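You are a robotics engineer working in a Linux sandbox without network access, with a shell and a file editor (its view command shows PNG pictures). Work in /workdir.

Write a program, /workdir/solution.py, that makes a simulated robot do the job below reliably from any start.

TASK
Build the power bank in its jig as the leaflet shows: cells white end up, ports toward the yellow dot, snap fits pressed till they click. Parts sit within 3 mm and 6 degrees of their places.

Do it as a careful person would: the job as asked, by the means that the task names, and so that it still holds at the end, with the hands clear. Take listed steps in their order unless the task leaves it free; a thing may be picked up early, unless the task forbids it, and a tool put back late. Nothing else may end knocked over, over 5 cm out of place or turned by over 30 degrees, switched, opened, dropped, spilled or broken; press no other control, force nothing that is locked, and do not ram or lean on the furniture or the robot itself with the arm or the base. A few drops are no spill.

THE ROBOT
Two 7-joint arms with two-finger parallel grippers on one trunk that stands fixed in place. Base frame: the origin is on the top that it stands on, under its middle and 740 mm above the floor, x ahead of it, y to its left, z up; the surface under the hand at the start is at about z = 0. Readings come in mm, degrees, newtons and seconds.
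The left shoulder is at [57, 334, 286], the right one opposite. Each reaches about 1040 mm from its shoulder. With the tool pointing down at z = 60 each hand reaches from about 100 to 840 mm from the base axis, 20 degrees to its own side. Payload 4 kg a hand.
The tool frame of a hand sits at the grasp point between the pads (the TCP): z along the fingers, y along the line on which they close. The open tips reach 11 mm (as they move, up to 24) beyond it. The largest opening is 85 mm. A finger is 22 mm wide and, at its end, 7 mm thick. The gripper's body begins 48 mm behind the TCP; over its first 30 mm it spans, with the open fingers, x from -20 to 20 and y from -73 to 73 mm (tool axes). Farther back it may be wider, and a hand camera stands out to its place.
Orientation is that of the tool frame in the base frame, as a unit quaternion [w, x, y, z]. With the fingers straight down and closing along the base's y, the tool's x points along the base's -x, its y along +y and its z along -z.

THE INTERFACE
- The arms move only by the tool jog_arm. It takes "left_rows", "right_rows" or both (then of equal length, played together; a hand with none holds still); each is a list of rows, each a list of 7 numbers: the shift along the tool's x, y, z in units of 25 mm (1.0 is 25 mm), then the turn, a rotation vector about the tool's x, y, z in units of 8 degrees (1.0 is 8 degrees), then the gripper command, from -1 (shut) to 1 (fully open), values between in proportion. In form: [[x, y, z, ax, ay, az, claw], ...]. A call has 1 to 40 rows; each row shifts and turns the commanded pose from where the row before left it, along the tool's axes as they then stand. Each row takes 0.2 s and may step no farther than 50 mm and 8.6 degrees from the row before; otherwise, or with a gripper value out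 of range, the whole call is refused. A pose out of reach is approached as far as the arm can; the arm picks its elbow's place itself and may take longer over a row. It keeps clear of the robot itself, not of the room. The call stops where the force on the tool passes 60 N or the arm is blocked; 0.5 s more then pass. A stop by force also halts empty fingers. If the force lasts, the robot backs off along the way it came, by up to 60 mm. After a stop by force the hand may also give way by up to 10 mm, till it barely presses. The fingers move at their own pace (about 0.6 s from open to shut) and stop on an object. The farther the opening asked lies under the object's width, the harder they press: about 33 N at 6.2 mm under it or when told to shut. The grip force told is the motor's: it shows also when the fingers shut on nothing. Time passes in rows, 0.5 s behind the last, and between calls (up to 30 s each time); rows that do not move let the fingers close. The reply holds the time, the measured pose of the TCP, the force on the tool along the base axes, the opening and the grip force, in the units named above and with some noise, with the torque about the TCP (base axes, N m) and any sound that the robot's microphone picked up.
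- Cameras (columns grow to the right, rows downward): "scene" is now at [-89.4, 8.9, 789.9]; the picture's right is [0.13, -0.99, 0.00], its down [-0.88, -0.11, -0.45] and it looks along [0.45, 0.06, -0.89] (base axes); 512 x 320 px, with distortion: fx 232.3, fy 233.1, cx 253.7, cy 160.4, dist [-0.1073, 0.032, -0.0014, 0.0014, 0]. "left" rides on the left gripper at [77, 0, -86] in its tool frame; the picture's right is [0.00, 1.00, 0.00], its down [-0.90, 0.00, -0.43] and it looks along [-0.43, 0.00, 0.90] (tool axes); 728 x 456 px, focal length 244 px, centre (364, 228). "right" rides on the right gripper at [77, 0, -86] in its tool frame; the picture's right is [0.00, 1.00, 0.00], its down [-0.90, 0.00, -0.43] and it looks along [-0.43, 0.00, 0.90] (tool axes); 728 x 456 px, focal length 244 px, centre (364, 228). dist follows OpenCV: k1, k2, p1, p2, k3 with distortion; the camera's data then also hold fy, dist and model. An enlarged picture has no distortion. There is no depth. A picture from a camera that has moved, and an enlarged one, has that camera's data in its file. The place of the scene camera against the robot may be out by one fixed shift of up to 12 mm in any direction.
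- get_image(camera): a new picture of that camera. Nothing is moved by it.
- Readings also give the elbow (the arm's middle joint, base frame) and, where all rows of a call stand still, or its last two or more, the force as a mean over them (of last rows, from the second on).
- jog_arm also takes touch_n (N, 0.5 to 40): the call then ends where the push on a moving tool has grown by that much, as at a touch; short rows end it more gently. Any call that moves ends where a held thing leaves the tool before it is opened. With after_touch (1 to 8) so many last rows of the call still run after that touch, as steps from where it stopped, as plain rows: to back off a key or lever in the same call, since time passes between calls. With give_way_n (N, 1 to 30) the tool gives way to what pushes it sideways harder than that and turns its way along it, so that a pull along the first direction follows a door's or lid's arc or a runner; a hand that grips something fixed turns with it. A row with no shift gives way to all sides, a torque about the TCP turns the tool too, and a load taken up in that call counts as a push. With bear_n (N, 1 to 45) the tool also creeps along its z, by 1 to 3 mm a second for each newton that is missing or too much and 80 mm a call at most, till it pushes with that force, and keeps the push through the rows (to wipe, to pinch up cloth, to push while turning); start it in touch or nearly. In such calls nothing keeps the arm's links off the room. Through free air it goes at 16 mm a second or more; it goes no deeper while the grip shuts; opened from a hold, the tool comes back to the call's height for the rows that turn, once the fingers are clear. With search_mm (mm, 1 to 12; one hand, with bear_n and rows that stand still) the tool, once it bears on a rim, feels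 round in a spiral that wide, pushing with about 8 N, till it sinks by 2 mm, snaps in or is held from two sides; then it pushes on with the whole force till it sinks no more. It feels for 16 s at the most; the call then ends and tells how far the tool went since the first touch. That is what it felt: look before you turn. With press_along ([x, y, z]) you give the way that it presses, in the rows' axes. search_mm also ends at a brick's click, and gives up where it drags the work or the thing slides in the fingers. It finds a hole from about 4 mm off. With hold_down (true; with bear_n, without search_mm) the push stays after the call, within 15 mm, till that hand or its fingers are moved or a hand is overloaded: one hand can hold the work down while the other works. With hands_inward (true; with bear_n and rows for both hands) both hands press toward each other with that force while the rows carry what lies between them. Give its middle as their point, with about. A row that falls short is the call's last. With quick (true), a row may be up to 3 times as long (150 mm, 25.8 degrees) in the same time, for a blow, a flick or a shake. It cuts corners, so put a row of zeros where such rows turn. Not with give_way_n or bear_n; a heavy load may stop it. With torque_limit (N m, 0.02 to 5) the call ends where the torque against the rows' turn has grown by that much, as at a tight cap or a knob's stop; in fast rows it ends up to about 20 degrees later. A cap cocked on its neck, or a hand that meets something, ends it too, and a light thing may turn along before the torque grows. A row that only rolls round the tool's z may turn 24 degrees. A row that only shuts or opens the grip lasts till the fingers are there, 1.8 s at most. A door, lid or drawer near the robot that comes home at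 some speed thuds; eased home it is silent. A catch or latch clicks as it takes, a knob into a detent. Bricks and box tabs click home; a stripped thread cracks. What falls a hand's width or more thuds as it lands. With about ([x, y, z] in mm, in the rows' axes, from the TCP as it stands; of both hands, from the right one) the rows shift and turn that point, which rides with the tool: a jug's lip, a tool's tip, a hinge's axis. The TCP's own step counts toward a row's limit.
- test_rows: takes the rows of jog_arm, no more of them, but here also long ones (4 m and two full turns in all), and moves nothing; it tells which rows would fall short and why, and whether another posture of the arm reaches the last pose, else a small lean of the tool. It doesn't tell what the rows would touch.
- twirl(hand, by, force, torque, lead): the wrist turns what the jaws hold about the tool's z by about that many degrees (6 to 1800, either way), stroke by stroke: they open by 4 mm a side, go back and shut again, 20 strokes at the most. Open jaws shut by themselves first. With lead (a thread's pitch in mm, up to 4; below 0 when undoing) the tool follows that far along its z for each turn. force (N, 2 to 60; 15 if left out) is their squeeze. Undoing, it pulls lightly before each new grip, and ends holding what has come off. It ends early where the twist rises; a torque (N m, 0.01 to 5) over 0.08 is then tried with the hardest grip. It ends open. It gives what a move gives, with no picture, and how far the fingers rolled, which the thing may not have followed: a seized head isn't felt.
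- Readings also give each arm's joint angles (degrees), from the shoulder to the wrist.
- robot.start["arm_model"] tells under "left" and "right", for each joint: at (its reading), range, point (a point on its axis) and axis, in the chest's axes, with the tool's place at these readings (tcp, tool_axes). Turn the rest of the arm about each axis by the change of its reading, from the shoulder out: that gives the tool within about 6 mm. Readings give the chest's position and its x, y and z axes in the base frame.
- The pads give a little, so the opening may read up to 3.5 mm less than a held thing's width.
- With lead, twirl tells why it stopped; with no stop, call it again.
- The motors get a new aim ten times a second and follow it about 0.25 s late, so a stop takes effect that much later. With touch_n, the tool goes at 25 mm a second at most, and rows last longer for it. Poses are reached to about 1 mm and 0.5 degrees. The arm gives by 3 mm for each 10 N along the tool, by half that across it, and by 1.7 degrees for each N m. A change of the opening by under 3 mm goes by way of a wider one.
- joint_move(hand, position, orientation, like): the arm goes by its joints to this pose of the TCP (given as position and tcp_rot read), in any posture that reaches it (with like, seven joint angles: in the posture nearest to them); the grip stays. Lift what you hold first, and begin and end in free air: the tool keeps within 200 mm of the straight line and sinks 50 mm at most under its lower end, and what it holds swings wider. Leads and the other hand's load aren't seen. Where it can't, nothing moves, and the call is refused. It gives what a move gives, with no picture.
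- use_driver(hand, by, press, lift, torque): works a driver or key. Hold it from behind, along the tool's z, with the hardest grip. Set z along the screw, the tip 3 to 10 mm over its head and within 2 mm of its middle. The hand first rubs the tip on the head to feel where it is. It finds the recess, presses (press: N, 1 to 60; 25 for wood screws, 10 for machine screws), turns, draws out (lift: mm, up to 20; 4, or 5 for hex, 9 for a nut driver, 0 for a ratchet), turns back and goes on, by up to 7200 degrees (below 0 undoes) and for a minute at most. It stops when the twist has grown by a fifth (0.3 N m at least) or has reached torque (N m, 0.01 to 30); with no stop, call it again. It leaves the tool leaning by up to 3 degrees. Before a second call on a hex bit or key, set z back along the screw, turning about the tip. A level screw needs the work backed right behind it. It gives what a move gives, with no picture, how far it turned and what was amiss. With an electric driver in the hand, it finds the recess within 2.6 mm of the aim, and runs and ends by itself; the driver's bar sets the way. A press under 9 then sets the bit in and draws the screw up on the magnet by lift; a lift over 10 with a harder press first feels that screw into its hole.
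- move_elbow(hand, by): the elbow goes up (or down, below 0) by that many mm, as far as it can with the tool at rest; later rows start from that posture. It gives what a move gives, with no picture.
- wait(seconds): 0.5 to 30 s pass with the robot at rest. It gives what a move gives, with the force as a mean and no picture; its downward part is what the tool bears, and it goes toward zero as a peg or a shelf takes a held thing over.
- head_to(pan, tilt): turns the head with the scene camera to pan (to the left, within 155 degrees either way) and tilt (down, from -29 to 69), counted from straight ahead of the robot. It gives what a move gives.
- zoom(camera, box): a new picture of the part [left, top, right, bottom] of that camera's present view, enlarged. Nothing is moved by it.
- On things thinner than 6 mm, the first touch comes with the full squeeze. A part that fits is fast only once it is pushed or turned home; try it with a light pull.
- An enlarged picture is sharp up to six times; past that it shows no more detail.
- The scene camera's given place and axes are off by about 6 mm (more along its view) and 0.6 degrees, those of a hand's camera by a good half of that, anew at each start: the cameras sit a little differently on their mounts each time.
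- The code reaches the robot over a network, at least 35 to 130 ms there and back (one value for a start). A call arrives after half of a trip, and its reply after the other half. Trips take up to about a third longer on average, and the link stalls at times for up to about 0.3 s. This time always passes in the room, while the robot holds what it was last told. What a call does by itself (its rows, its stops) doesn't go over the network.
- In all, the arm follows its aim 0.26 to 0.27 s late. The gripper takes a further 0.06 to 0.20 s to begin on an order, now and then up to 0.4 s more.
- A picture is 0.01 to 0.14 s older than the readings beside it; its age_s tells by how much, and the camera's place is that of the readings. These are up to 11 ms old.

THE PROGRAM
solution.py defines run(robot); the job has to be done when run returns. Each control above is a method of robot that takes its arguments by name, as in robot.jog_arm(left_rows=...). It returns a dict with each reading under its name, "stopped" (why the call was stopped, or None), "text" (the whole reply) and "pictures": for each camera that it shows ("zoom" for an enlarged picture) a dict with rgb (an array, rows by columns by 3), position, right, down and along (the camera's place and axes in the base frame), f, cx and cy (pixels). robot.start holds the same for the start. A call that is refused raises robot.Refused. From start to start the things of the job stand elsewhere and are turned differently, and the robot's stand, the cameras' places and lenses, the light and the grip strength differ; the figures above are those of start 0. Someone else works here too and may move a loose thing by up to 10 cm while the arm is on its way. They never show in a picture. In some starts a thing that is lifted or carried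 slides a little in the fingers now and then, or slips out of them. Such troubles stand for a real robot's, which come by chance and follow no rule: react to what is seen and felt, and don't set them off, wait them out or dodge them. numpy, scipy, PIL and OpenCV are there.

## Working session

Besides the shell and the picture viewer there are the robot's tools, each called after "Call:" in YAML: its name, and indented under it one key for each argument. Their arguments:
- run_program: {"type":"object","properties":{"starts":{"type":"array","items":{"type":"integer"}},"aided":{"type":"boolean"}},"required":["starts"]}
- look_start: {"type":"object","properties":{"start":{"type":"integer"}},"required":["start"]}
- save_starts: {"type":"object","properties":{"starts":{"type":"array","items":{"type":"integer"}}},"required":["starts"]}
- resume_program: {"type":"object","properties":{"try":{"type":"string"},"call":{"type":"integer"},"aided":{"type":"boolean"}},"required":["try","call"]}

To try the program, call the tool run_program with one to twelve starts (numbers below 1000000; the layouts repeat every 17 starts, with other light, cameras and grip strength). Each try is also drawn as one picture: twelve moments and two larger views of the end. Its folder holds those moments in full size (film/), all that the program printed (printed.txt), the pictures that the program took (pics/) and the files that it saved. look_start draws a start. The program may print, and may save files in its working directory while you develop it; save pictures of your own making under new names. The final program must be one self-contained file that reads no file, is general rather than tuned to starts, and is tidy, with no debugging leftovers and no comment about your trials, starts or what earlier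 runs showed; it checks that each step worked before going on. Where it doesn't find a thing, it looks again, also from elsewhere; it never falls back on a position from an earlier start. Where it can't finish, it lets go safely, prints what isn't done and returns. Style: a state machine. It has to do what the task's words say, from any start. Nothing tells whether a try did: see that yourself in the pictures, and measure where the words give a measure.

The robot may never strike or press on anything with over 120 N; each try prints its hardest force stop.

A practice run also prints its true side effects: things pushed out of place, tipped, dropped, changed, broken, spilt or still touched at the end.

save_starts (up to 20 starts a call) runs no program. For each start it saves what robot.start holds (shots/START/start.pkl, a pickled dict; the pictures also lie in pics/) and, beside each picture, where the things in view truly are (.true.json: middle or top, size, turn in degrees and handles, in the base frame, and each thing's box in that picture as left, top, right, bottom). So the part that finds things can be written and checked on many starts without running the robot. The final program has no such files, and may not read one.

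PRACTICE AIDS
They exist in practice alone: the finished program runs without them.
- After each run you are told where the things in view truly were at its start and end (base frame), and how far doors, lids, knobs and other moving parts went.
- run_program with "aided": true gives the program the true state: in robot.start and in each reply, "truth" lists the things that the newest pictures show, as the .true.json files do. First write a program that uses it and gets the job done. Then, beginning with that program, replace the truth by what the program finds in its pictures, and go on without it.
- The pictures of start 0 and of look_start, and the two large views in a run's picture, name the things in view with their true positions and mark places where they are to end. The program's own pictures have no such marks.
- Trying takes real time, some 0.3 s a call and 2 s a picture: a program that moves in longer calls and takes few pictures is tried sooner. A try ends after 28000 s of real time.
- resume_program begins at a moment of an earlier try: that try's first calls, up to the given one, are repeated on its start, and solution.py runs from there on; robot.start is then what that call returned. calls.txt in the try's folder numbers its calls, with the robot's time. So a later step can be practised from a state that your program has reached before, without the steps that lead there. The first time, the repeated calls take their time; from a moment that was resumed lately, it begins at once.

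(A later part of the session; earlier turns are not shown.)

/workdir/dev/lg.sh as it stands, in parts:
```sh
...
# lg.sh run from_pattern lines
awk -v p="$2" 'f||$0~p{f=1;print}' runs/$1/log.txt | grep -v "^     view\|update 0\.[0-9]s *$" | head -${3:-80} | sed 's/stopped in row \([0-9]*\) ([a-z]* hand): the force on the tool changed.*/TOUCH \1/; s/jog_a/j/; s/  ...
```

```bash
cd /workdir; f() { sed -n "$2" runs/038_start$1/log.txt | grep -v "^     view\|update 0\.[0-9]s *$" | sed 's/stopped in row \([0-9]*\) ([a-z]* hand): the force on the tool changed.*/TOUCH \1/; s/jog_a/j/; s/  */ /g; s/ real=.*//; s/ yaw 0.0 tilt 0.0//g; s/tilt 0.0 lvl 0.0 //g; s/touch_n/t/' | cut -c1-170; }; f 143 228,240p; echo; f 143 252,290p; echo; f 143 336,400p; echo ==147; f 147 163,176p; f 147 334,356p
```

```text
 measure case 17 sleeve [ 566.6 -450.7 13.9] yaw 153.0 tilt 90.0 lvl 0.0 s 0.91 -> sleeve [ 566.2 -449.7 12.9] yaw 153.7 tilt 89.6 lvl 0.0 s 0.90 14.2s TRUE [566.0, -450.
CHOOSE sleeve@1 t=319
 grasp right sleeve [ 566.2 -449.7 12.9] yaw 153.7 tilt 89.6 lvl 0.0 s 0.90 tool [ 519.17 -477.29 42.88] yaw -206 lean -0 open 31 w 19.1 detours 1 cost 238
TAKE sleeve@1 t=319
 #169 332.1 r j n=1 [ 509.1 -497.6 81.9] w 30.6 F [0.7 1. 0.4] 
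 #170 333.1 r j n=2 [ 516.5 -482.5 53. ] w 30.6 F [-0.1 0.4 -0.6] 
 #171 334.8 r j n=5 {'t': 5} [ 519.3 -476.7 43.2] w 30.6 F [-0.6 0.7 -0.7] 
 #172 336.2 r j n=2 [ 520.2 -477.9 46.4] w 3.2 F [ 0.2 -0.7 6.5] 
 #173 338.1 r j n=3 {'t': 8} [ 519.2 -477. 56.3] w 0.0 F [0.3 0. 0.1] stopped in row 3 (right hand): the held thing left the tool; the commanded pose is now the measured 
 PRINT TAKE: stopped in row 3 (right hand): the held thing left the tool; the commanded pose is now the measured one
 #174 339.3 r j n=2 [ 519.2 -477. 56.2] w 10.3 F [-0.2 1. -0.4] 
 #175 340.7 r j n=4 [ 519.3 -477.2 96.6] w 10.3 F [0.6 0.4 0.5] 
SEARCH sleeve@1 t=341

 grasp right sleeve [ 574.4 -434.7 13.9] yaw 151.5 tilt 90.0 lvl 0.0 s 0.82 tool [ 552.74 -474.57 43.97] yaw -209 lean -0 open 31 w 19.1 detours 1 cost 253
EXAMINE sleeve@1 t=355
 #188 357.4 r j n=3 [ 542.5 -494.4 82.1] w 30.6 F [-0.7 1.1 -0.7] 
 measure case 20 sleeve [ 574.4 -434.7 13.9] yaw 151.5 tilt 90.0 lvl 0.0 s 0.82 -> sleeve [ 575.1 -433.1 13.1] yaw 152.4 tilt 90.0 lvl 0.0 s 0.95 12.9s TRUE [575.0, -433.
CHOOSE sleeve@1 t=358
 grasp right sleeve [ 575.1 -433.1 13.1] yaw 152.4 tilt 90.0 lvl 0.0 s 0.95 tool [ 554.11 -473.39 43.22] yaw -208 lean 0 open 31 w 19.1 detours 1 cost 206
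TAKE sleeve@1 t=358
 #191 372.3 r j n=1 [ 544.1 -493.3 81.7] w 30.6 F [-0.5 0.3 0.6] 
 #192 373.4 r j n=2 [ 551.8 -478.5 53. ] w 30.6 F [ 0.2 0. -0.7] 
 #193 374.8 r j n=4 {'t': 5} [ 553.8 -473.1 42.9] w 30.6 F [ 0.2 0.1 -0.2] 
 #194 376.2 r j n=2 [ 554.6 -474.3 46.5] w 3.4 F [-0.1 0. 6.4] 
 #195 377.5 r j n=3 {'t': 8} [ 554.4 -473.7 57.1] w 2.8 F [0.2 0.2 1.1] 
CARRY sleeve@1 t=378
DETOUR sleeve@1 t=378
 #196 379.7 r j n=4 [ 553.5 -472.4 220.4] w 1.0 F [-0.4 -0.4 -1. ] 
 #197 381.2 r joint n=0 [ 527.9 -457.7 223.4] w 1.0 F [ 0.2 -0.1 -2. ] ('Q', [-25, 30, 1, 85, -19, 70, 19])
 #198 383.0 r joint n=0 [ 514.8 -462.1 223. ] w 1.0 F [ 0.1 -0.1 -1.1] ('Q', [-16, 26, 1, 88, -1, 66, 17])
 #200 384.8 r j n=5 [ 515.1 -461.2 121.7] w 1.0 F [-0.6 0. -1.7] 
 #201 386.3 r j n=22 {'t': 2} [ 514.7 -461.4 117.9] w 1.0 F [-0.4 0.1 0.2] TOUCH 5
 #202 387.9 r j n=2 [ 514.7 -461.4 117.8] w 10.1 F [-0.2 -0.2 0.2] 
 #203 389.5 r j n=5 [ 515.4 -462. 159.5] w 10.1 F [ 0.7 -0.4 0.6] 
CHOOSE sleeve@1 t=390
 #204 391.1 r j n=1 [ 514.7 -461.5 171.4] w 40.1 F [ 0. 0.6 -0.9] 
 #205 392.2 r joint n=0 [ 516. -506.1 206.1] w 40.1 F [ 0.3 -0.9 -0.5] ('Q', [-20, 29, 2, 87, -1, 64, 22])
 #206 393.1 r joint n=0 [ 514.9 -519.3 205.4] w 40.1 F [-0.4 -0.8 -0.3] ('Q', [-23, 30, 0, 86, 0, 64, 23])
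 grasp right sleeve [ 515. -475. 46.] lvl 0.0 s 0.80 tool [ 515. -475. 79.79] yaw -180 lean -0 open 40 w 28.0 detours 0 cost -8
EXAMINE sleeve@1 t=393
 update 1.6s 
 + sleeve [ 513.9 -447.9 46. ] lvl 0.0 s 0.96 TRUE [515.0, -448.0, 46.0] yaw 0.0 tilt 180 
 - sleeve [ 515. -475. 46.] lvl 0.0 s 0.70
 PRINT The sleeve is not where it was seen.
 #210 397.1 r j n=2 [ 514.8 -520.1 295.8] w 40.1 F [-0.3 -0.8 0.7] 
CHOOSE sleeve@1 t=398

 measure case 27 sleeve [ 542.3 -508.1 13.9] yaw 159.0 tilt 90.0 lvl 0.0 s 0.91 -> sleeve [ 543.4 -507.9 13.1] yaw 158.4 tilt 90.1 lvl 0.0 s 0.96 12.1s TRUE [544.0, -508.
CHOOSE sleeve@1 t=461
 grasp right sleeve [ 543.4 -507.9 13.1] yaw 158.4 tilt 90.1 lvl 0.0 s 0.96 tool [ 560.05 -465.62 43.12] yaw -202 lean 0 open 31 w 19.1 detours 1 cost 214
TAKE sleeve@1 t=461
 #250 473.6 r j n=1 [ 567.8 -444.9 82. ] w 30.8 F [-0.2 0.4 -0.9] 
 #251 474.6 r j n=2 [ 562.5 -460.1 54.3] w 30.8 F [-0.3 0.2 0.4] 
 #252 476.1 r j n=4 {'t': 5} [ 560.1 -465.8 43. ] w 30.8 F [-0.2 -0.1 0. ] 
 #253 477.5 r j n=2 [ 561.6 -464.7 46.5] w 2.9 F [0. 0.6 5.3] 
 #254 478.9 r j n=3 {'t': 8} [ 559.5 -465.2 54.8] w 0.0 F [0.2 0.2 0. ] stopped in row 3 (right hand): the held thing left the tool; the commanded pose is now the measure
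 PRINT TAKE: stopped in row 3 (right hand): the held thing left the tool; the commanded pose is now the measured one
 #255 480.4 r j n=2 [ 559.5 -465.2 54.9] w 10.1 F [ 0.7 -1.1 -0.6] 
 #256 481.8 r j n=4 [ 559.5 -464.8 95.7] w 10.1 F [-0.2 -0.2 0. ] 
SEARCH sleeve@1 t=482
 #257 482.8 r j n=1 [ 559.6 -464.7 132. ] w 10.1 F [ 0. -0.7 0.2] 
 #258 487.7 r joint n=0 [ 497.1 -509.6 199.6] w 10.1 F [-0.1 0.5 0.1] ('Q', [-22, 29, 0, 89, 2, 63, 46])
 #259 488.9 r joint n=0 [ 494.5 -512.3 199.8] w 10.1 F [-0.5 -0.1 0.9] ('Q', [-24, 28, -2, 91, 1, 62, 52])
 update 1.9s 
 + sleeve [ 537.4 -525. 13.9] yaw 157.5 tilt 90.0 lvl 0.0 s 0.91 TRUE [537.0, -524.0, 14.0] yaw -22.0 tilt 90 
CHOOSE sleeve@1 t=490
 #262 493.2 r j n=1 [ 493.5 -512.2 200. ] w 30.7 F [-0.9 0. -0.3] 
 #263 494.6 r joint n=0 [ 499.7 -507.7 195.3] w 30.7 F [ 0.2 0.8 -1. ] ('Q', [-19, 30, 1, 88, 3, 64, 41])
 #264 499.2 r joint n=0 [ 558.6 -475.2 150.4] w 30.7 F [0.1 0. 0. ] ('Q', [0, 44, 0, 78, 29, 72, -35])
 #266 500.2 r j n=1 [ 557.7 -475.2 148.1] w 30.7 F [-0.2 1. -0.9] 
 grasp right sleeve [ 537.4 -525. 13.9] yaw 157.5 tilt 90.0 lvl 0.0 s 0.91 tool [ 554.82 -483. 43.97] yaw -202 lean -0 open 31 w 19.1 detours 1 cost 256
EXAMINE sleeve@1 t=500
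 #269 502.8 r j n=3 [ 563. -462.6 82.8] w 30.7 F [0.5 0.3 0.4] 
 measure case 30 sleeve [ 537.4 -525. 13.9] yaw 157.5 tilt 90.0 lvl 0.0 s 0.91 -> sleeve [ 536.9 -524.4 12.8] yaw 157.6 tilt 90.3 lvl 0.0 s 0.96 11.1s TRUE [537.0, -524.0
CHOOSE sleeve@1 t=504
 grasp right sleeve [ 536.9 -524.4 12.8] yaw 157.6 tilt 90.3 lvl 0.0 s 0.96 tool [ 554.26 -482.31 42.67] yaw -202 lean 0 open 31 w 19.1 detours 1 cost 214
TAKE sleeve@1 t=504
 #272 516.0 r j n=1 [ 562.8 -461.2 82.1] w 30.7 F [-0.2 -0.5 -0.4] 
 #273 517.1 r j n=2 [ 556.5 -477.1 52.8] w 30.7 F [-0.8 -1. 0.2] 
 #274 518.8 r j n=5 {'t': 5} [ 554.8 -482.9 42.5] w 30.7 F [0. 0.3 0. ] 
 #275 520.2 r j n=2 [ 556.7 -481.6 46.2] w 4.9 F [0.5 1.6 5.6] 
 #276 521.6 r j n=3 {'t': 8} [ 554. -482.6 57. ] w 2.9 F [-1.4 -0.4 0.4] 
CARRY sleeve@1 t=522
DETOUR sleeve@1 t=522
 #277 523.7 r j n=4 [ 556.9 -482.5 168.2] w 0.0 F [ 0.6 -0.2 3.5] stopped in row 4 (right hand): the held thing left the tool; the commanded pose is now the measured one 
 PRINT DETOUR: stopped in row 4 (right hand): the held thing left the tool; the commanded pose is now the measured one
 #278 524.9 r j n=2 [ 555.4 -482.3 161.7] w 9.9 F [ 0. -0.6 0.5] 
 #279 526.3 r j n=4 [ 555.1 -482.2 202.9] w 9.9 F [-0.6 -0.1 -0.2] 
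SEARCH sleeve@1 t=526
 #280 527.6 r joint n=0 [ 548.5 -487.5 208. ] w 9.9 F [0.3 0.1 0.1] ('Q', [-3, 39, -1, 76, 27, 77, -25])
 #281 532.5 r joint n=0 [ 489.8 -529.5 200.6] w 9.9 F [-0.4 -0.3 0. ] ('Q', [-25, 28, 0, 90, 0, 62, 55])
 update 2.3s 
 + sleeve [ 559.7 -468.2 13.9] yaw 159.0 tilt 90.0 lvl 0.0 s 0.89 TRUE [560.0, -467.0, 14.0] yaw -21.0 tilt 90 
CHOOSE sleeve@1 t=534
SEARCH sleeve@1 t=534
 #284 537.1 r j n=1 [ 490. -529.5 202.4] w 9.9 F [0.3 0.7 0.2] 
 #285 540.5 r joint n=0 [ 334.9 -139.8 201.1] w 9.9 F [-0.4 0.1 -0.2] ('Q', [33, 11, -2, 115, 1, 53, 55])
 #286 541.4 r j n=1 [ 335. -139.7 200.2] w 9.9 F [-0.8 0.7 -0.8] 
 + dust stopper [ 203.2 -163.7 7. ] yaw 116.0 s 0.79 
 - dust stopper [ 204. -163.9 7. ] yaw 104.0 s 0.72
CHOOSE sleeve@1 t=542
SEARCH sleeve@1 t=542
 #289 543.8 r j n=1 [ 335.2 -139.9 201.6] w 9.9 F [-0.3 -0.1 0.3] 
 #290 545.2 r joint n=0 [ 425.6 -140.2 200.3] w 9.9 F [0.3 0.4 0.5] ('Q', [27, 21, 0, 102, 0, 58, 62])
==147
 measure case 11 sleeve [ 465.7 -524.3 13.9] yaw 114.0 tilt 90.0 lvl 0.0 s 0.92 -> sleeve [ 466.2 -523. 12.7] yaw 113.5 tilt 89.6 lvl 0.0 s 0.85 11.2s TRUE [466.0, -523.0
CHOOSE sleeve@1 t=198
 grasp right sleeve [ 466.2 -523. 12.7] yaw 113.5 tilt 89.6 lvl 0.0 s 0.85 tool [ 424.36 -541.22 42.53] yaw -247 lean -0 open 31 w 19.1 detours 1 cost 229
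TAKE sleeve@1 t=198
 #116 210.7 r j n=1 [ 403.6 -551. 81.1] w 30.7 F [0.3 0.2 0.7] 
 #117 211.6 r j n=2 [ 418.5 -544.7 52.6] w 30.7 F [ 0.6 0. -0.1] 
 #118 212.4 r joint n=0 [ 418.9 -543.3 53.6] w 30.7 F [ 0.8 -1.3 -0.9] ('Q', [-60, 38, -11, 125, -68, 25, 50])
 #119 214.0 r j n=5 {'t': 5} [ 424.3 -541.5 42.2] w 30.7 F [-1. 0.9 0.1] 
 #120 215.8 r j n=2 [ 424.1 -541.1 41.7] w 0.0 F [-0.1 0.4 0.2] stopped in row 2 (right hand): the held thing left the tool; the commanded pose is now the measured one ('
 PRINT The fingers did not shut on the sleeve.
 #121 217.2 r j n=2 [ 424.1 -541.1 41.7] w 30.5 F [ 0.6 -0.1 0.2] 
 #122 218.5 r j n=4 [ 402.9 -550.2 80.7] w 30.5 F [-0.4 0.3 0.3] 
 #123 219.7 r j n=2 [ 402.6 -550. 170.2] w 30.5 F [-0.2 0.8 0.6] 
 grasp right sleeve [ 514.3 -451.3 12.9] yaw 48.3 tilt 90.1 lvl 0.0 s 0.88 tool [ 500.34 -398.73 43.15] yaw -132 lean 0 open 31 w 19.1 detours 1 cost 268
TAKE sleeve@1 t=426
 #243 437.2 r j n=1 [ 483.7 -383.3 81.5] w 30.9 F [0.7 0.3 0.6] 
 #244 438.2 r j n=2 [ 496.3 -394.8 52.5] w 30.9 F [ 0.6 0. -0.3] 
 #245 439.1 r joint n=0 [ 495.3 -394.5 53.8] w 30.9 F [-0.2 -0.4 0. ] ('Q', [12, 36, 7, 131, 111, 19, -68])
 #246 440.4 r j n=4 {'t': 5} [ 501.1 -399.2 43.3] w 30.9 F [ 0. 0.3 -0.2] 
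 #247 441.8 r j n=2 [ 501.8 -399.5 46.2] w 4.3 F [ 0.6 -0.5 4. ] 
 #248 443.2 r j n=3 {'t': 8} [ 500.8 -398.1 58. ] w 2.5 F [-0.8 -0.6 1.3] 
CARRY sleeve@1 t=443
DETOUR sleeve@1 t=443
 #249 446.1 r j n=4 [ 500.4 -398. 218. ] w 1.2 F [-0.1 -0.3 -1.3] 
 #250 447.7 r joint n=0 [ 526.3 -442.8 217.1] w 1.2 F [ 0.1 0.5 -0.8] ('Q', [3, 17, 0, 116, 51, 34, -1])
 #251 448.8 r joint n=0 [ 536.1 -486.5 215.8] w 1.2 F [-0.4 0.1 -1.5] ('Q', [0, 21, 1, 112, 53, 38, -7])
 #252 450.2 r joint n=0 [ 520.6 -553.8 221.4] w 1.2 F [ 0. 0.2 -1.6] ('Q', [-7, 26, 2, 100, 39, 51, -1])
 #253 451.9 r joint n=0 [ 512.2 -549.8 224.4] w 1.2 F [-1. 1.2 -0.1] ('Q', [-14, 28, 0, 88, 22, 63, 9])
 #254 453.2 r joint n=0 [ 522.9 -534. 224.8] w 1.2 F [-0.9 0.6 -1.2] ('Q', [-17, 30, 0, 83, 11, 67, 14])
 #255 454.6 r joint n=0 [ 545.3 -512.6 224.7] w 0.7 F [ 0.6 -0.2 -1. ] ('Q', [-21, 32, -1, 78, 0, 70, 20])
 #257 456.2 r j n=5 [ 544.7 -512.7 121.3] w 0.7 F [ 0.7 0.8 -1.7] 
 #258 457.6 r j n=22 {'t': 2} [ 544.7 -512.7 117.9] w 0.7 F [-0.6 -0.4 0.1] TOUCH 4
 PRINT DETOUR: the sleeve left the fingers
 #259 458.6 r j n=2 [ 544.7 -512.7 117.9] w 9.8 F [-0.2 0. 0. ] 
 #260 460.0 r j n=4 [ 544.5 -512.5 158.9] w 9.8 F [-0.8 -0.2 -0.2] 
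SEARCH sleeve@1 t=460
```

```bash
cd /workdir; cat runs/03[4-8]_*/log.txt | grep -o " w 0\.[0-9]" | sort | uniq -c; cat runs/03[4-8]_*/log.txt | grep -o " w -0\.[0-9]" | sort | uniq -c; sed -n 265,312p src/h_plan.py
```

```text
    510  w 0.0
    206  w 0.1
     90  w 0.2
     28  w 0.3
     12  w 0.4
      3  w 0.7
        clear = (T for _, T, tool in sorted(options, key=itemgetter(0))
                 if room_for(tool, hand_boxes(grasp.width + 12), obstacles) > 12)
        second_best = []
        for T in islice(clear, 60):
            grasps = self.grasps([Thing(kind, T, examined=True)], lambda new: -100 * new.detours * (new.arm is not arm))
            cost = next((new.cost for new in islice(grasps, 3) if self.lookout(new) is not None), np.inf)
            if cost < 200 * max(grasp.detours, 1) - 90:
                yield T
            else:
                second_best.append((cost, T))
        yield from (T for _, T in sorted(second_best, key=itemgetter(0)))

    def meetings(self, giver, taker, kind, held):
        """Poses in the air at which the other hand can take a rolled-over part the right way up, with its grasps."""
        free_end = -30 * np.sign(inv(held)[0, 3])
        options = []
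        for yaw, x, spin in product((0, 180), (330, 400, 470), range(0, 360, 30)):
            taken = inv(leaning_tool(flat(free_end, 0, -1.5, yaw), 0, kind.size[1]))
            across = (held[2, :3] - taken[2, :3]) * (0, 1, 1)
            facing = pose(axes=Rotation.align_vectors([0, -giver.sign, 0], across)[0].as_matrix())
            T = shift(x, 0.6 * self.bench.plate[1, 3], 290) @ turn("y", spin) @ facing @ shift(*-kind.middle)
            tools = (giver, T @ inv(held)), (taker, T @ inv(taken))
            if all(arm.reaches(tool @ shift(z=-STANDOFF), tool) and tool[2, 2] < 0.1 and abs(tool[2, 1]) < 0.8
                   for arm, tool in tools):
                options.append((sum(arm.strain(tool) for arm, tool in tools), T, taken))
        return [option[1:] for option in sorted(options, key=itemgetter(0))]

    # Ways

    def route(self, arm, goal, load=None, then=(), other_at=None):
        """The lowest way to goal that keeps the hand and its load clear, or None.

        It leads over the things on the mat, and past the walls, the leaflet and the other hand.
        A load is carried low, so that it has not far to fall.
        """
        boxes, other = hand_boxes(max(arm.opening, arm.width)), self.other(arm)
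        other_hand = apply(other.aim if other_at is None else other_at, box_points(hand_boxes(other.width) + (-20, 20) * 3))
        if not arm.reaches(goal, *then) or room_for(goal, boxes, np.r_[self.bench.obstacles(), other_hand]) < 3:
            return None
        boxes = boxes if load is None else np.r_[boxes, bounding_box(load)]
        points, skyline = box_points(boxes), self.bench.skyline()
        tall = np.r_[self.bench.walls, self.bench.leaflet.surface, other_hand]
        at_ends = min(room_for(T, boxes, tall) for T in (arm.aim, goal))
        best, most_room = None, min(6, at_ends / 2)
        for level in (-np.inf, 130, 200, 270):
            start, end = (shift(z=max(level - T[2, 3], 0)) @ T for T in (arm.aim, goal))
            ends = [arm.joints if level < arm.aim[2, 3] else arm.posture(start), arm.posture(end)]
            ways = []
```

```bash
cd /workdir; cat src/a_head.py src/b_view.py src/c_models.py
```

```text
"""Builds the power bank in its jig, step by step as the leaflet shows.

Lengths are in mm, angles in degrees, forces in N.  A pose is a 4 x 4 matrix.
"""
import re
from copy import copy
from dataclasses import dataclass, replace
from enum import Enum
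from functools import cached_property
from heapq import heappop, heappush
from itertools import count, cycle, islice, product
from operator import attrgetter, itemgetter

import cv2
import numpy as np
from scipy import ndimage
from scipy.optimize import least_squares
from scipy.spatial import cKDTree
from scipy.spatial.transform import Rotation


# ------------------------------------------------------------------ geometry

def pose(position=(0, 0, 0), axes=None):
    T = np.eye(4)
    T[:3, 3] = position
    if axes is not None:
        T[:3, :3] = axes
    return T


def shift(x=0.0, y=0.0, z=0.0):
    return pose((x, y, z))


def turn(axis, degrees):
    return twist([0, 0, 0, *(degrees * (axis == name) for name in "xyz")])


def twist(step):
    """The pose of a shift and a rotation vector in degrees."""
    return pose(step[:3], cv2.Rodrigues(np.radians(np.asarray(step[3:], float)))[0])


def inv(T):
    return pose(-T[:3, :3].T @ T[:3, 3], T[:3, :3].T)


def apply(T, points):
    return np.asarray(points, float) @ T[:3, :3].T + T[:3, 3]


def rotvec(T):
    return Rotation.from_matrix(T[:3, :3]).as_rotvec(degrees=True)


def gap(A, B):
    """Distance and angle between two poses."""
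    D = inv(A) @ B
    return np.linalg.norm(D[:3, 3]), np.linalg.norm(rotvec(D))


def blend(A, B, t):
    D = inv(A) @ B
    return A @ twist(t * np.r_[D[:3, 3], rotvec(D)])


def spread(T, steps, frame):
    """T moved by each of many twists, given in frame."""
    steps = np.asarray(steps, float)
    moves = np.tile(np.eye(4), (len(steps), 1, 1))
    moves[:, :3, 3] = steps[:, :3]
    moves[:, :3, :3] = Rotation.from_rotvec(steps[:, 3:], degrees=True).as_matrix()
    return frame @ moves @ (inv(frame) @ T)


def around(span, step):
    """Values from -span to span, zero first."""
    return sorted(np.arange(-span, span + step / 2, step), key=abs)


def heading(vector):
    return np.degrees(np.arctan2(vector[1], vector[0]))


def wrap(degrees):
    return (degrees + 180) % 360 - 180


def flat(x, y, z, yaw):
    return shift(x, y, z) @ turn("z", yaw)


def tool_down(x, y, z, yaw):
    """The tool pointing down, its camera looking toward the heading yaw."""
    return flat(x, y, z, yaw) @ turn("y", 180)


def tool_yaw(T):
    return heading(T[:3, 1]) - 90


# ------------------------------------------------------------------ pictures

CAMERA_MOUNT = shift(77, 0, -86) @ turn("y", -25.5) @ turn("z", 90)
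CAMERA_F, CAMERA_SIZE = 244.1, (728, 456)
CLOSE_RANGE_TRIM = (-0.15, 0.45, 0.1, 0, 0, 0)      # suits a camera calibrated from afar to work at the finger tips

# Log colours against the mat's.  Each has a range of brightness, a range of hue
# (red - green, blue - green) from pale to deep, and a spread of hue.
COLOURS = {
    "mat": ((-0.4, 0.25), (0.0, 0.0), (0.01, 0.0), 0.03),
    "shadow": ((-1.2, -0.4), (0.0, -0.01), (0.02, 0.0), 0.03),
    "white": ((0.2, 1.0), (0.10, 0.06), (0.12, 0.08), 0.035),
    "steel": ((-0.5, 0.2), (0.09, 0.04), (0.11, 0.08), 0.03),
    "black": ((-3.0, -0.55), (0.06, 0.07), (0.12, 0.13), 0.04),
    "slate": ((-0.7, -0.1), (0.02, 0.18), (0.02, 0.21), 0.03),
    "purple": ((-1.4, 0.3), (0.11, 0.27), (0.42, 0.95), 0.04),
    "red": ((-1.5, 0.1), (0.62, 0.03), (1.25, 0.05), 0.06),
    "teal": ((-2.2, 0.0), (-0.17, 0.04), (-1.50, 0.12), 0.045),
    "green": ((-1.5, -0.2), (-0.16, -0.09), (-0.90, -0.32), 0.045),
    "yellow": ((-0.7, 0.5), (0.15, -0.33), (0.21, -0.85), 0.04),
    "orange": ((-1.1, 0.1), (0.59, -0.42), (0.76, -0.95), 0.045),
    "wood": ((-2.2, 0.2), (0.27, -0.18), (0.48, -0.28), 0.05),
}


class View:
    """A picture of a hand's camera, with the pose of the tool when it was taken."""

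    def __init__(self, picture, tcp, opening, mount_error, mat_hue=None):
        axes = np.stack([picture["right"], picture["down"], picture["along"]], 1)
        self.tool = pose(tcp, Rotation.from_matrix(axes @ CAMERA_MOUNT[:3, :3].T).as_matrix())
        self.f = picture["f"]
        self.centre = np.array([picture["cx"], picture["cy"]])
        self.rgb = picture["rgb"].astype(np.float32)
        self.size = np.array(self.rgb.shape[1::-1])
        self.mat_hue = mat_hue
        self.hand = hand_prisms(opening)
        self._blurred = {}
        self.remount(mount_error)

    def remount(self, mount_error):
        self.camera = self.tool @ CAMERA_MOUNT @ twist(mount_error)
        self.eye = self.camera[:3, 3]

    def project(self, points):
        local = (points - self.eye) @ self.camera[:3, :3]
        return local[..., :2] / np.maximum(local[..., 2:], 1.0) * self.f + self.centre

    def pixel_size(self, points):
        return (points - self.eye) @ self.camera[:3, 2] / self.f

    def scale_at(self, point):
        return max(float(self.pixel_size(point)), 0.05)

    def on_level(self, pixels, z):
        """Where the rays through pixels meet the level z."""
        xy = (np.asarray(pixels, float) - self.centre) / self.f
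        rays = xy @ self.camera[:3, :2].T + self.camera[:3, 2]
        return self.eye + rays * ((z - self.eye[2]) / np.minimum(rays[..., 2:], -1e-3))

    def inside(self, pixels, margin=1):
        return np.all((pixels > margin) & (pixels < self.size - margin), -1)

    def tone(self, blur):
        """The smoothed picture on a scale that evens out bright and dark edges."""
        if blur not in self._blurred:
            self._blurred[blur] = np.sqrt(cv2.GaussianBlur(self.rgb, (0, 0), blur) + 4)
        return self._blurred[blur]

    def outlines(self, solids, T):
        """The outlines in the picture of convex solids at pose T."""
        pixels = [np.clip(self.project(apply(T, solid.corners)), -2e4, 2e4) for solid in solids]
        return [cv2.convexHull(p.astype(np.float32))[:, 0] for p in pixels]

    def covered(self, solids, T, grow=0.0):
        """The pixels that solids at pose T cover, grown by so many pixels."""
        mask = paint(np.zeros(self.size[::-1], np.uint8), self.outlines(solids, T))
        return cv2.dilate(mask, np.ones((2 * int(grow) + 1,) * 2)) > 0

    @cached_property
    def hand_mask(self):
        return self.covered(self.hand, self.tool, self.f / 50)

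    @cached_property
    def labels(self):
        """For each pixel the nearest of COLOURS."""
        log = np.log(cv2.GaussianBlur(self.rgb, (0, 0), 0.7) + 8)
        light = log.mean(2)
        hue = log[..., [0, 2]] - log[..., 1:2]
        if self.mat_hue is None:
            self.mat_hue = np.median(hue[:self.size[1] // 2].reshape(-1, 2), 0)
        centre = self.mat_hue
        for reach in (0.09, 0.06, 0.05):
            mat = (np.linalg.norm(hue - centre, axis=2) < reach) & (light > 3.8)
            if mat.mean() < 0.03:
                break
            centre = np.median(hue[mat], 0)
        self.mat_hue = centre
        level = np.median(light[mat]) if mat.any() else np.median(light)
        mat &= abs(light - level) < 0.45
        small = [cv2.GaussianBlur(cv2.resize(a.astype(np.float32), None, fx=1 / 8, fy=1 / 8,
                                             interpolation=cv2.INTER_AREA), (0, 0), 6)
                 for a in (mat * (light - level), mat)]
        local = cv2.resize(small[0] / (small[1] + 0.02), tuple(self.size))
        self.light, self.hue = light - level - local, (hue - centre).astype(np.float32)
        return np.argmin([self._misfit(*colour) for colour in COLOURS.values()], 0).astype(np.uint8)

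    def ground_hue(self):
        """The mat's hue as this picture shows it."""
        self.mask("mat")
        return self.mat_hue

    def _misfit(self, brightness, pale, deep, spread):
        a, b = self.hue[..., 0] - pale[0], self.hue[..., 1] - pale[1]
        da, db = deep[0] - pale[0], deep[1] - pale[1]
        t = np.clip((a * da + b * db) / (da * da + db * db), 0, 1)
        off_hue = ((a - t * da) ** 2 + (b - t * db) ** 2) / spread ** 2
        return off_hue + ((self.light - np.clip(self.light, *brightness)) / 0.13) ** 2

    def mask(self, *colours):
        return np.isin(list(COLOURS), colours)[self.labels]

    def shows(self, points, colours):
        """Which points are in view, and which of these have one of the colours."""
        pixels = self.project(points)
        u, v = np.moveaxis(np.clip(pixels, 0, self.size - 1).astype(int), -1, 0)
        seen = self.inside(pixels) & ~self.hand_mask[v, u]
        return seen, seen & self.mask(*colours)[v, u]


def paint(image, polygons):
    for polygon in polygons:
        cv2.fillConvexPoly(image, np.round((polygon - 0.5) * 8).astype(np.int32), 1, shift=3)
    return image


def sample(image, pixels):
    """Values of an image at an (n, m, 2) array of pixel places."""
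    pixels = (pixels - 0.5).astype(np.float32)
    return cv2.remap(image, pixels[..., 0], pixels[..., 1], cv2.INTER_LINEAR,
                     borderMode=cv2.BORDER_REPLICATE)


# ------------------------------------------------------------------ shapes

class Prism:
    """An upright prism with rounded corners; a hole is only its rims."""

    def __init__(self, length, width, z0, z1, x=0.0, y=0.0, r=0.0, hole=False, rims=(0, 1), bevel=0.0):
        self.z, self.hole, self.rims = (z0, z1), hole, rims
        self.rim_heights = (z0 + bevel, z1 - bevel)
        self.middle, self.half = np.array([x, y]), np.array([length, width]) / 2
        points, normals = [], []
        core = self.half - r
        signs = np.array([(1, 1), (-1, 1), (-1, -1), (1, -1)])
        spacing = 2.5 if length > 40 else 1.2
        for k in range(4):
            for angle in (np.arange(r * 1.3 // 1) + 0.5) / max(r * 1.3 // 1, 1) if r > 1.6 else ():
                normal = np.array([np.cos((k + angle) * np.pi / 2), np.sin((k + angle) * np.pi / 2)])
                points.append(signs[k] * core + r * normal)
                normals.append(normal)
            a, b = signs[k] * core, signs[(k + 1) % 4] * core
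            normal = (signs[k] + signs[(k + 1) % 4]) / 2
            count = int(np.linalg.norm(b - a) / spacing)
            for t in (np.arange(count) + 0.5) / max(count, 1):
                points.append(a + t * (b - a) + r * normal)
                normals.append(normal)
        self.outline = np.reshape(points, (-1, 2)) + self.middle
        self.normals = np.reshape(normals, (-1, 2))
        angles = np.arange(16) * np.pi / 8 if r > 1.6 else np.arange(4) * np.pi / 2
        sides = np.c_[np.cos(angles), np.sin(angles)]
        self.core, self.r = signs * core + self.middle, r
        self.planes = np.r_[np.c_[sides, 0 * angles], [[0, 0, 1], [0, 0, -1]]]
        self.offsets = np.r_[(sides @ self.core.T).max(1) + r, z1 - bevel, -z0 - bevel]
        ring = (self.core[:, None] + r * sides).reshape(-1, 2)
        ring = cv2.convexHull(ring.astype(np.float32))[:, 0] if r > 1.6 else signs * self.half + self.middle
        self.corners = np.array([(*p, z) for z in self.z for p in ring])

    def surface(self):
        """Points on its sides and its top, a few mm apart."""
        ring = np.r_[self.outline[::2], self.corners[:, :2]]
        heights = np.linspace(*self.z, int((self.z[1] - self.z[0]) / 12) + 2)
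        across = [np.linspace(-h, h, int(h / 4) + 3)[1:-1] for h in self.half - 0.3 * self.r]
        inner = list(product(*across)) + self.middle
        return np.array([(*p, z) for z in heights for p in ring] + [(*p, self.z[1]) for p in inner])

    def edges(self, eye):
        """Points and directions of the edges that face the eye."""
        facing = ((eye[:2] - self.outline) * self.normals).sum(1) > 0
        along = np.c_[-self.normals[:, 1], self.normals[:, 0], np.zeros(len(facing))]
        points, directions = [np.zeros((0, 3))], [np.zeros((0, 3))]
        for rim in self.rims:
            seen = (eye[2] > self.z[1] if rim else eye[2] < self.z[0]) | (facing & (not self.hole))
            points.append(np.c_[self.outline, np.full(len(seen), self.rim_heights[rim])][seen])
            directions.append(along[seen])
        heights = np.arange(self.z[0] + 1.5, self.z[1] - 1, 1.5)
        if not self.hole and len(heights):
            for corner in self._tangent_corners(eye):
                points.append(np.c_[np.tile(corner, (len(heights), 1)), heights])
                directions.append(np.tile([0.0, 0, 1], (len(heights), 1)))
        return np.concatenate(points), np.concatenate(directions)

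    def _tangent_corners(self, eye):
        away = self.core - eye[:2]
        distance = np.linalg.norm(away, axis=1)
        if np.all(abs(eye[:2] - self.middle) < self.half + 1):
            return []
        base = heading(self.middle - eye[:2])
        found = []
        for side in (1, -1):
            angles = side * wrap(heading(away.T) - base) + np.degrees(np.arcsin(np.minimum(self.r / distance, 1)))
            k = angles.argmax()
            normal = np.radians(base + side * (angles[k] + 90))
            found.append(self.core[k] + self.r * np.array([np.cos(normal), np.sin(normal)]))
        return found

    def hides(self, points, eye, margin):
        """Which points lie behind the prism, grown by margin, as seen from the eye."""
        start = points @ self.planes.T - self.offsets - margin
        slope = (eye - points) @ self.planes.T
        t = -start / np.where(abs(slope) < 1e-9, 1e-9, slope)
        enter = np.where(slope < -1e-9, t, 0).max(1)
        leave = np.where(slope < -1e-9, 1, t).min(1)
        return np.maximum(enter, 0) < leave


def disc(diameter, z0, z1, x=0.0, y=0.0, **options):
    return Prism(diameter, diameter, z0, z1, x, y, diameter / 2, **options)


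class Easel:
    """A sheet that leans back from its foot at x = 0."""
    hole, width, height, lean, depth = False, 420.0, 265.0, 0.52, 195.0

    def __init__(self):
        section = [(0, 0), (self.lean * self.height, self.height), (self.depth, self.height), (self.depth, 0)]
        self.corners = np.array([(x, y, z) for x, z in section for y in (-self.width / 2, self.width / 2)])

    def surface(self):
        heights, half = np.linspace(0, self.height, 34), self.width / 2
        return np.array([(self.lean * z, y, z) for z in heights for y in np.linspace(-half, half, 36)]
                        + [(x, y, z) for z in heights[::2] for y in (-half, half)
                           for x in np.arange(self.lean * z, self.depth, 14)])


UPRIGHT, OVERTURNED, ON_END = np.eye(4), turn("x", 180), turn("y", 90)
ON_SIDE = turn("x", 90)
ROLLED = (OVERTURNED, ON_SIDE, inv(ON_SIDE))
LEANING = tuple(turn("x", way * roll) for roll in range(15, 90, 15) for way in (1, -1))
ON_PEGS = (turn("x", 159), turn("x", -159))


@dataclass(eq=False)
class Kind:
    """A kind of thing.  Its origin is the middle of its underside, x points to the ports."""
    name: str
    colours: tuple
    prisms: list
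    symmetry: int = 180        # the turn after which it looks the same; 0 if it is round
    glossy: bool = False       # whether it may mirror the mat or the light
    spots: tuple = ()          # (x, y, z, colours) on its top or underside: what tells it from a like thing
    tumbled: tuple = ()        # the ways it can lie other than upright
    grip: tuple = ()           # x, height of the finger tips and width where it is held
    press: tuple = ()          # x, height and opening of the finger tips that press it, and their force
    snaps: bool = False
    seat: float = 0.0          # height of its underside over the jig's plate when built in
    entry: float = 0.0         # how far over its seat it first meets what it goes on
    places: tuple = (0.0,)     # where along the jig it belongs

    def __post_init__(self):
        self.solids = [p for p in self.prisms if not p.hole]
        self.corners = np.concatenate([p.corners for p in self.solids])
        self.surface = np.concatenate([p.surface() for p in self.solids])
        self.size = np.ptp(self.corners, axis=0)
        self.middle = np.array([0, 0, self.size[2] / 2])
        self.long, self.small = self.size[0] > 40, self.size.max() < 40

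    def lengthwise(self, T):
        """The direction along which a thing of this kind lies at pose T."""
        return T[:3, 0 if self.long or abs(T[2, 2]) > 0.7 else 2]

    def resembles(self, other):
        return bool(set(self.colours) & set(other.colours))


PITCH = 20.4
POCKETS = tuple(PITCH * (k - 2.5) for k in range(6))
PORTS, SWITCH, LAMP = (42.0, 20.0), -8.0, -40.0
PLATE_TOP = 12.0
GROUND, PALE = ("mat", "shadow"), ("white", "steel")
DARK = tuple(colour for colour in COLOURS if colour != "white")

JIG = Kind("jig", ("slate", "steel", "white"), [
    Prism(182, 68, 0, PLATE_TOP, r=3),
    disc(10, PLATE_TOP, PLATE_TOP, 60, 27, hole=True),
    *[disc(6, PLATE_TOP, 12.6, x, y, hole=True) for x in (-84, 84) for y in (-26, 26)],
    *[Prism(10, 40, PLATE_TOP, 17, x, r=1) for x in (-70.5, 70.5)],
    *[Prism(20, 5.5, PLATE_TOP, 16, x, y, r=1) for x in (-55.5, 55.5) for y in (-17.2, 17.2)],
], symmetry=360, spots=((60, 27, PLATE_TOP, ("yellow",)),))

LEAFLET = Kind("leaflet", PALE, [Easel()], symmetry=360)
PILLAR = Kind("pillar of the robot", PALE, [disc(110, 0, 330)], symmetry=0)
PILLARS = ((57, 334), (57, -334), (-15, 0))
CELL_RACK = Kind("cell rack", ("wood", "orange"), [Prism(200, 36, 0, 22, r=3)])
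STOPPER_STAND = Kind("stopper stand", ("wood", "orange"), [Prism(76, 28, 0, 10, r=3)])
BOARD_REST = Kind("board rest", ("slate",), [Prism(106, 28, 0, 3), *[Prism(8, 28, 3, 12, x) for x in (-49, 49)]])

BOTTOM_CAP = Kind("bottom cap", PALE, [
    Prism(129.6, 27.9, 0, 7, r=3), Prism(125.2, 22.9, 7, 10, r=1),
    *[disc(5, 10, 14, x, rims=(0,)) for x in (-41, 41)],
], spots=tuple((x, 0, z, ("white",)) for x in (-20, -8, 8, 20) for z in (0, 10)), tumbled=ON_PEGS + ROLLED,
    grip=(0, 1.5, 28), press=(0, 10, 0, 24), snaps=True, entry=5)

BLACK_HOLDER = Kind("black cell holder", ("black",), [
    Prism(125, 22.9, 0, 25, r=2), *[disc(19.9, 25, 25, x, hole=True, rims=(1,)) for x in POCKETS],
], tumbled=ROLLED, grip=(0, 3, 22.9), press=(0, 25, 8, 18), snaps=True, seat=10.2, entry=4)

CELL = Kind("cell", ("purple",), [
    disc(18.3, 0, 65, bevel=1.2), disc(13.2, 65, 65, hole=True, rims=(1,)), disc(7.4, 65, 66, rims=(1,)),
], symmetry=0, spots=tuple((x, y, 65, ("white",)) for x, y in ((5.2, 0), (-5.2, 0), (0, 5.2), (0, -5.2))),
    tumbled=(OVERTURNED, ON_END), grip=(0, 30, 18.3), seat=15, entry=20, places=POCKETS)

RED_HOLDER = Kind("red cell holder", ("red",), [
    Prism(124.5, 23, 0, 14, r=1), *[disc(3.3, 14, 18.5, x, rims=(0,)) for x in (-56, 56)],
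    *[disc(20, 0, 0, x, hole=True, rims=(0,)) for x in POCKETS],
], tumbled=ON_PEGS + ROLLED, grip=(0, 2, 23), press=(0, 14, 0, 20), seat=71.1, entry=10)

BOARD = Kind("charge board", ("green", "teal"), [
    Prism(121.9, 20.9, 0, 1.6), *[Prism(14.3, 7, 1.6, 13, x) for x in PORTS],
    Prism(8, 8, 1.6, 5.6, SWITCH), Prism(8, 8, 1.6, 5.6, -21, r=1), disc(8, 1.6, 5.6, LAMP),
    *[disc(4.3, 0, 1.6, x, hole=True) for x in (-56, 56)],
], symmetry=360, glossy=True, spots=((LAMP, 0, 5, ("yellow",)),), tumbled=(turn("x", 132), turn("x", -132)),
    grip=(31, 4, 7), press=(20, 13, 0, 12), snaps=True, seat=85.2, entry=4.5)

REFLECTOR = Kind("torch reflector", PALE + ("black",), [
    disc(14.8, 0, 11), disc(11.5, 11, 11, hole=True, rims=(1,)), disc(8.4, 0, 0, hole=True, rims=(0,)),
], symmetry=0, glossy=True, tumbled=(OVERTURNED, ON_END),
    spots=tuple((x, y, z, PALE) for x, y in ((6, 0), (-6, 0), (0, 6), (0, -6)) for z in (0, 11)),
    grip=(0, 2, 14.8), press=(0, 11, 0, 10), snaps=True, seat=86.8, entry=4, places=(LAMP,))

SLEEVE = Kind("sleeve", ("teal",), [
    Prism(129.6, 27.7, 0, 92, r=3), Prism(126.4, 24, 0, 92, r=1, hole=True),
], tumbled=(ON_SIDE,) + LEANING, grip=(0, 56, 28), press=(0, 92, 19, 20), snaps=True, seat=7.2, entry=91)

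TOP_CAP = Kind("top cap", PALE, [
    Prism(129.6, 27.9, 3, 10, r=3.5), Prism(125, 23, 0, 3, r=1), Prism(120.6, 18.8, 0, 0, hole=True, rims=(0,)),
    *[Prism(12.5, 4.6, 0, 10, x, hole=True) for x in PORTS],
    disc(12.4, 10, 10, SWITCH, hole=True, rims=(1,)), disc(16.4, 10, 10, LAMP, hole=True, rims=(1,)),
], symmetry=360, tumbled=ROLLED,
    spots=tuple((x, y, z, colours) for z in (0, 10) for x, y, colours in
                ((20, 0, DARK), (42, 0, DARK), (LAMP, 0, DARK), (-21, 0, ("white",)), (42, 6, ("white",)))),
    grip=(0, 4, 27.9), press=(6, 10, 0, 20), snaps=True, seat=96.1, entry=3)

LENS = Kind("torch lens", ("yellow",), [disc(15.9, 0, 9, bevel=0.9)], symmetry=0, tumbled=(ON_END,),
            grip=(0, 4.8, 15.9), press=(0, 9, 0, 12), snaps=True, seat=101.9, entry=4.2, places=(LAMP,))

BUTTON = Kind("button", ("orange",), [disc(11.9, 0, 9, bevel=0.9)], symmetry=0, tumbled=(ON_END,),
              grip=(0, 4.8, 11.9), press=(0, 9, 0, 12), snaps=True, seat=101.9, entry=4.2, places=(SWITCH,))

STOPPER = Kind("dust stopper", ("black",), [
    Prism(15.8, 9.1, 6, 14, r=1, bevel=0.9), Prism(12, 4.2, 0, 6, r=0.5),
], tumbled=(OVERTURNED, ON_SIDE, ON_END),
    grip=(0, 7, 9.1), press=(0, 14, 0, 12), snaps=True, seat=100.1, entry=6, places=PORTS)

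LEAFLET_STEPS = (BOTTOM_CAP, BLACK_HOLDER, CELL, RED_HOLDER, BOARD, REFLECTOR, SLEEVE, TOP_CAP,
                 LENS, BUTTON, STOPPER)
LATE_PARTS = LEAFLET_STEPS[3:]
HOUSING = (BOTTOM_CAP, SLEEVE, TOP_CAP)      # all later parts rest on these
POWER_BANK = Kind("power bank", (), [Prism(130, 28, 0, 106), Prism(100, 16, 106, 114)])
DULL_PARTS = (REFLECTOR, STOPPER)      # a patch of shadow may be taken for one of these
FIXTURES = (CELL_RACK, STOPPER_STAND, BOARD_REST)

# Things that may hide others come first; those that look alike go together.
SEARCH_ORDER = ((CELL_RACK,), (CELL,), (SLEEVE,), (BOARD,), (RED_HOLDER,), (BLACK_HOLDER,), (TOP_CAP, BOTTOM_CAP),
                (STOPPER_STAND,), (BOARD_REST,), (LENS,), (BUTTON,), DULL_PARTS)


@dataclass(eq=False)
class Thing:
    kind: Kind
    pose: np.ndarray
    score: float = 1.0         # how well the pictures bear it out
    examined: bool = False     # whether its pose was measured from close by, or given to it by the hand

    @property
    def middle(self):
        return apply(self.pose, self.kind.middle)

    @property
    def corners(self):
        return apply(self.pose, self.kind.corners)

    @property
    def surface(self):
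        return apply(self.pose, self.kind.surface)

    @property
    def level(self):
        return max(self.corners[:, 2].min(), 0.0)

    @property
    def top(self):
        return self.corners[:, 2].max()

    @property
    def upright(self):
        return self.pose[2, 2] > 0.9

    def distance_to(self, other):
        """The gap between two things as seen from above; a mm or two where one lies over the other."""
        return float(cKDTree(other.surface[:, :2]).query(self.surface[:, :2])[0].min())

    def hidden_share(self, eye, others):
        """The share of it that taller things hide from an eye."""
        corners, hidden = self.corners, False
        for other in others:
            if other.kind is not LEAFLET and other.top > corners[:, 2].max() + 10:
                points, local_eye = apply(inv(other.pose), corners), apply(inv(other.pose), eye)
                hidden = hidden | other.kind.solids[0].hides(points, local_eye, 1.0)
        return float(np.mean(hidden))

    def overlaps(self, other):
        """Whether two sightings are so near that they must be of one thing."""
        reach = 12 if self.upright and other.upright else 0.4 * self.kind.size.max() + 6
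        offset = apply(inv(self.pose), other.middle) - self.kind.middle
        if self.kind.long:
            return abs(offset[0]) < 0.7 * self.kind.size[0] and np.linalg.norm(offset[1:]) < 20
        return np.linalg.norm(offset[:2] if self.upright else offset) < reach


def finger_reach(opening):
    """How far the finger tips stand out past the TCP."""
    return float(np.interp(opening, [0, 9, 17, 25, 35, 42, 64, 85],
                           [23.8, 24.4, 24.4, 24.0, 23.3, 22.1, 17.9, 10.8]))


def hand_boxes(opening):
    """The hand in its tool frame, as rows of x0, x1, y0, y1, z0, z1."""
    tip, y = finger_reach(opening), opening / 2
    finger = [(-11, 11, y, y + 7, tip - 38, tip), (-11, 11, y, y + 14, tip - 42, tip - 6.5),
              (-16, 16, y, y + 20, tip - 46, tip - 35), (-18, 18, y, y + 33, -60, tip - 40),
              (-20, 20, min(y, 12), min(y + 45, 73), -60, tip - 58)]
    body = [(-20, 20, -73, 73, -100, -48), (-40, 40, -42, 42, -220, -98), (-57, -20, -16, 16, -125, -83),
            (60, 101, -15, 15, -130, -82), (30, 82, -48, 48, -180, -134), (-52, 52, -52, 52, -360, -220)]
    return np.array(finger + [(a, b, -d, -c, e, f) for a, b, c, d, e, f in finger] + body, float)


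def hand_prisms(opening):
    """What of the hand its own camera sees."""
    return [Prism(b - a, d - c, e, f, (a + b) / 2, (c + d) / 2)
            for a, b, c, d, e, f in hand_boxes(opening)[:11]]
```

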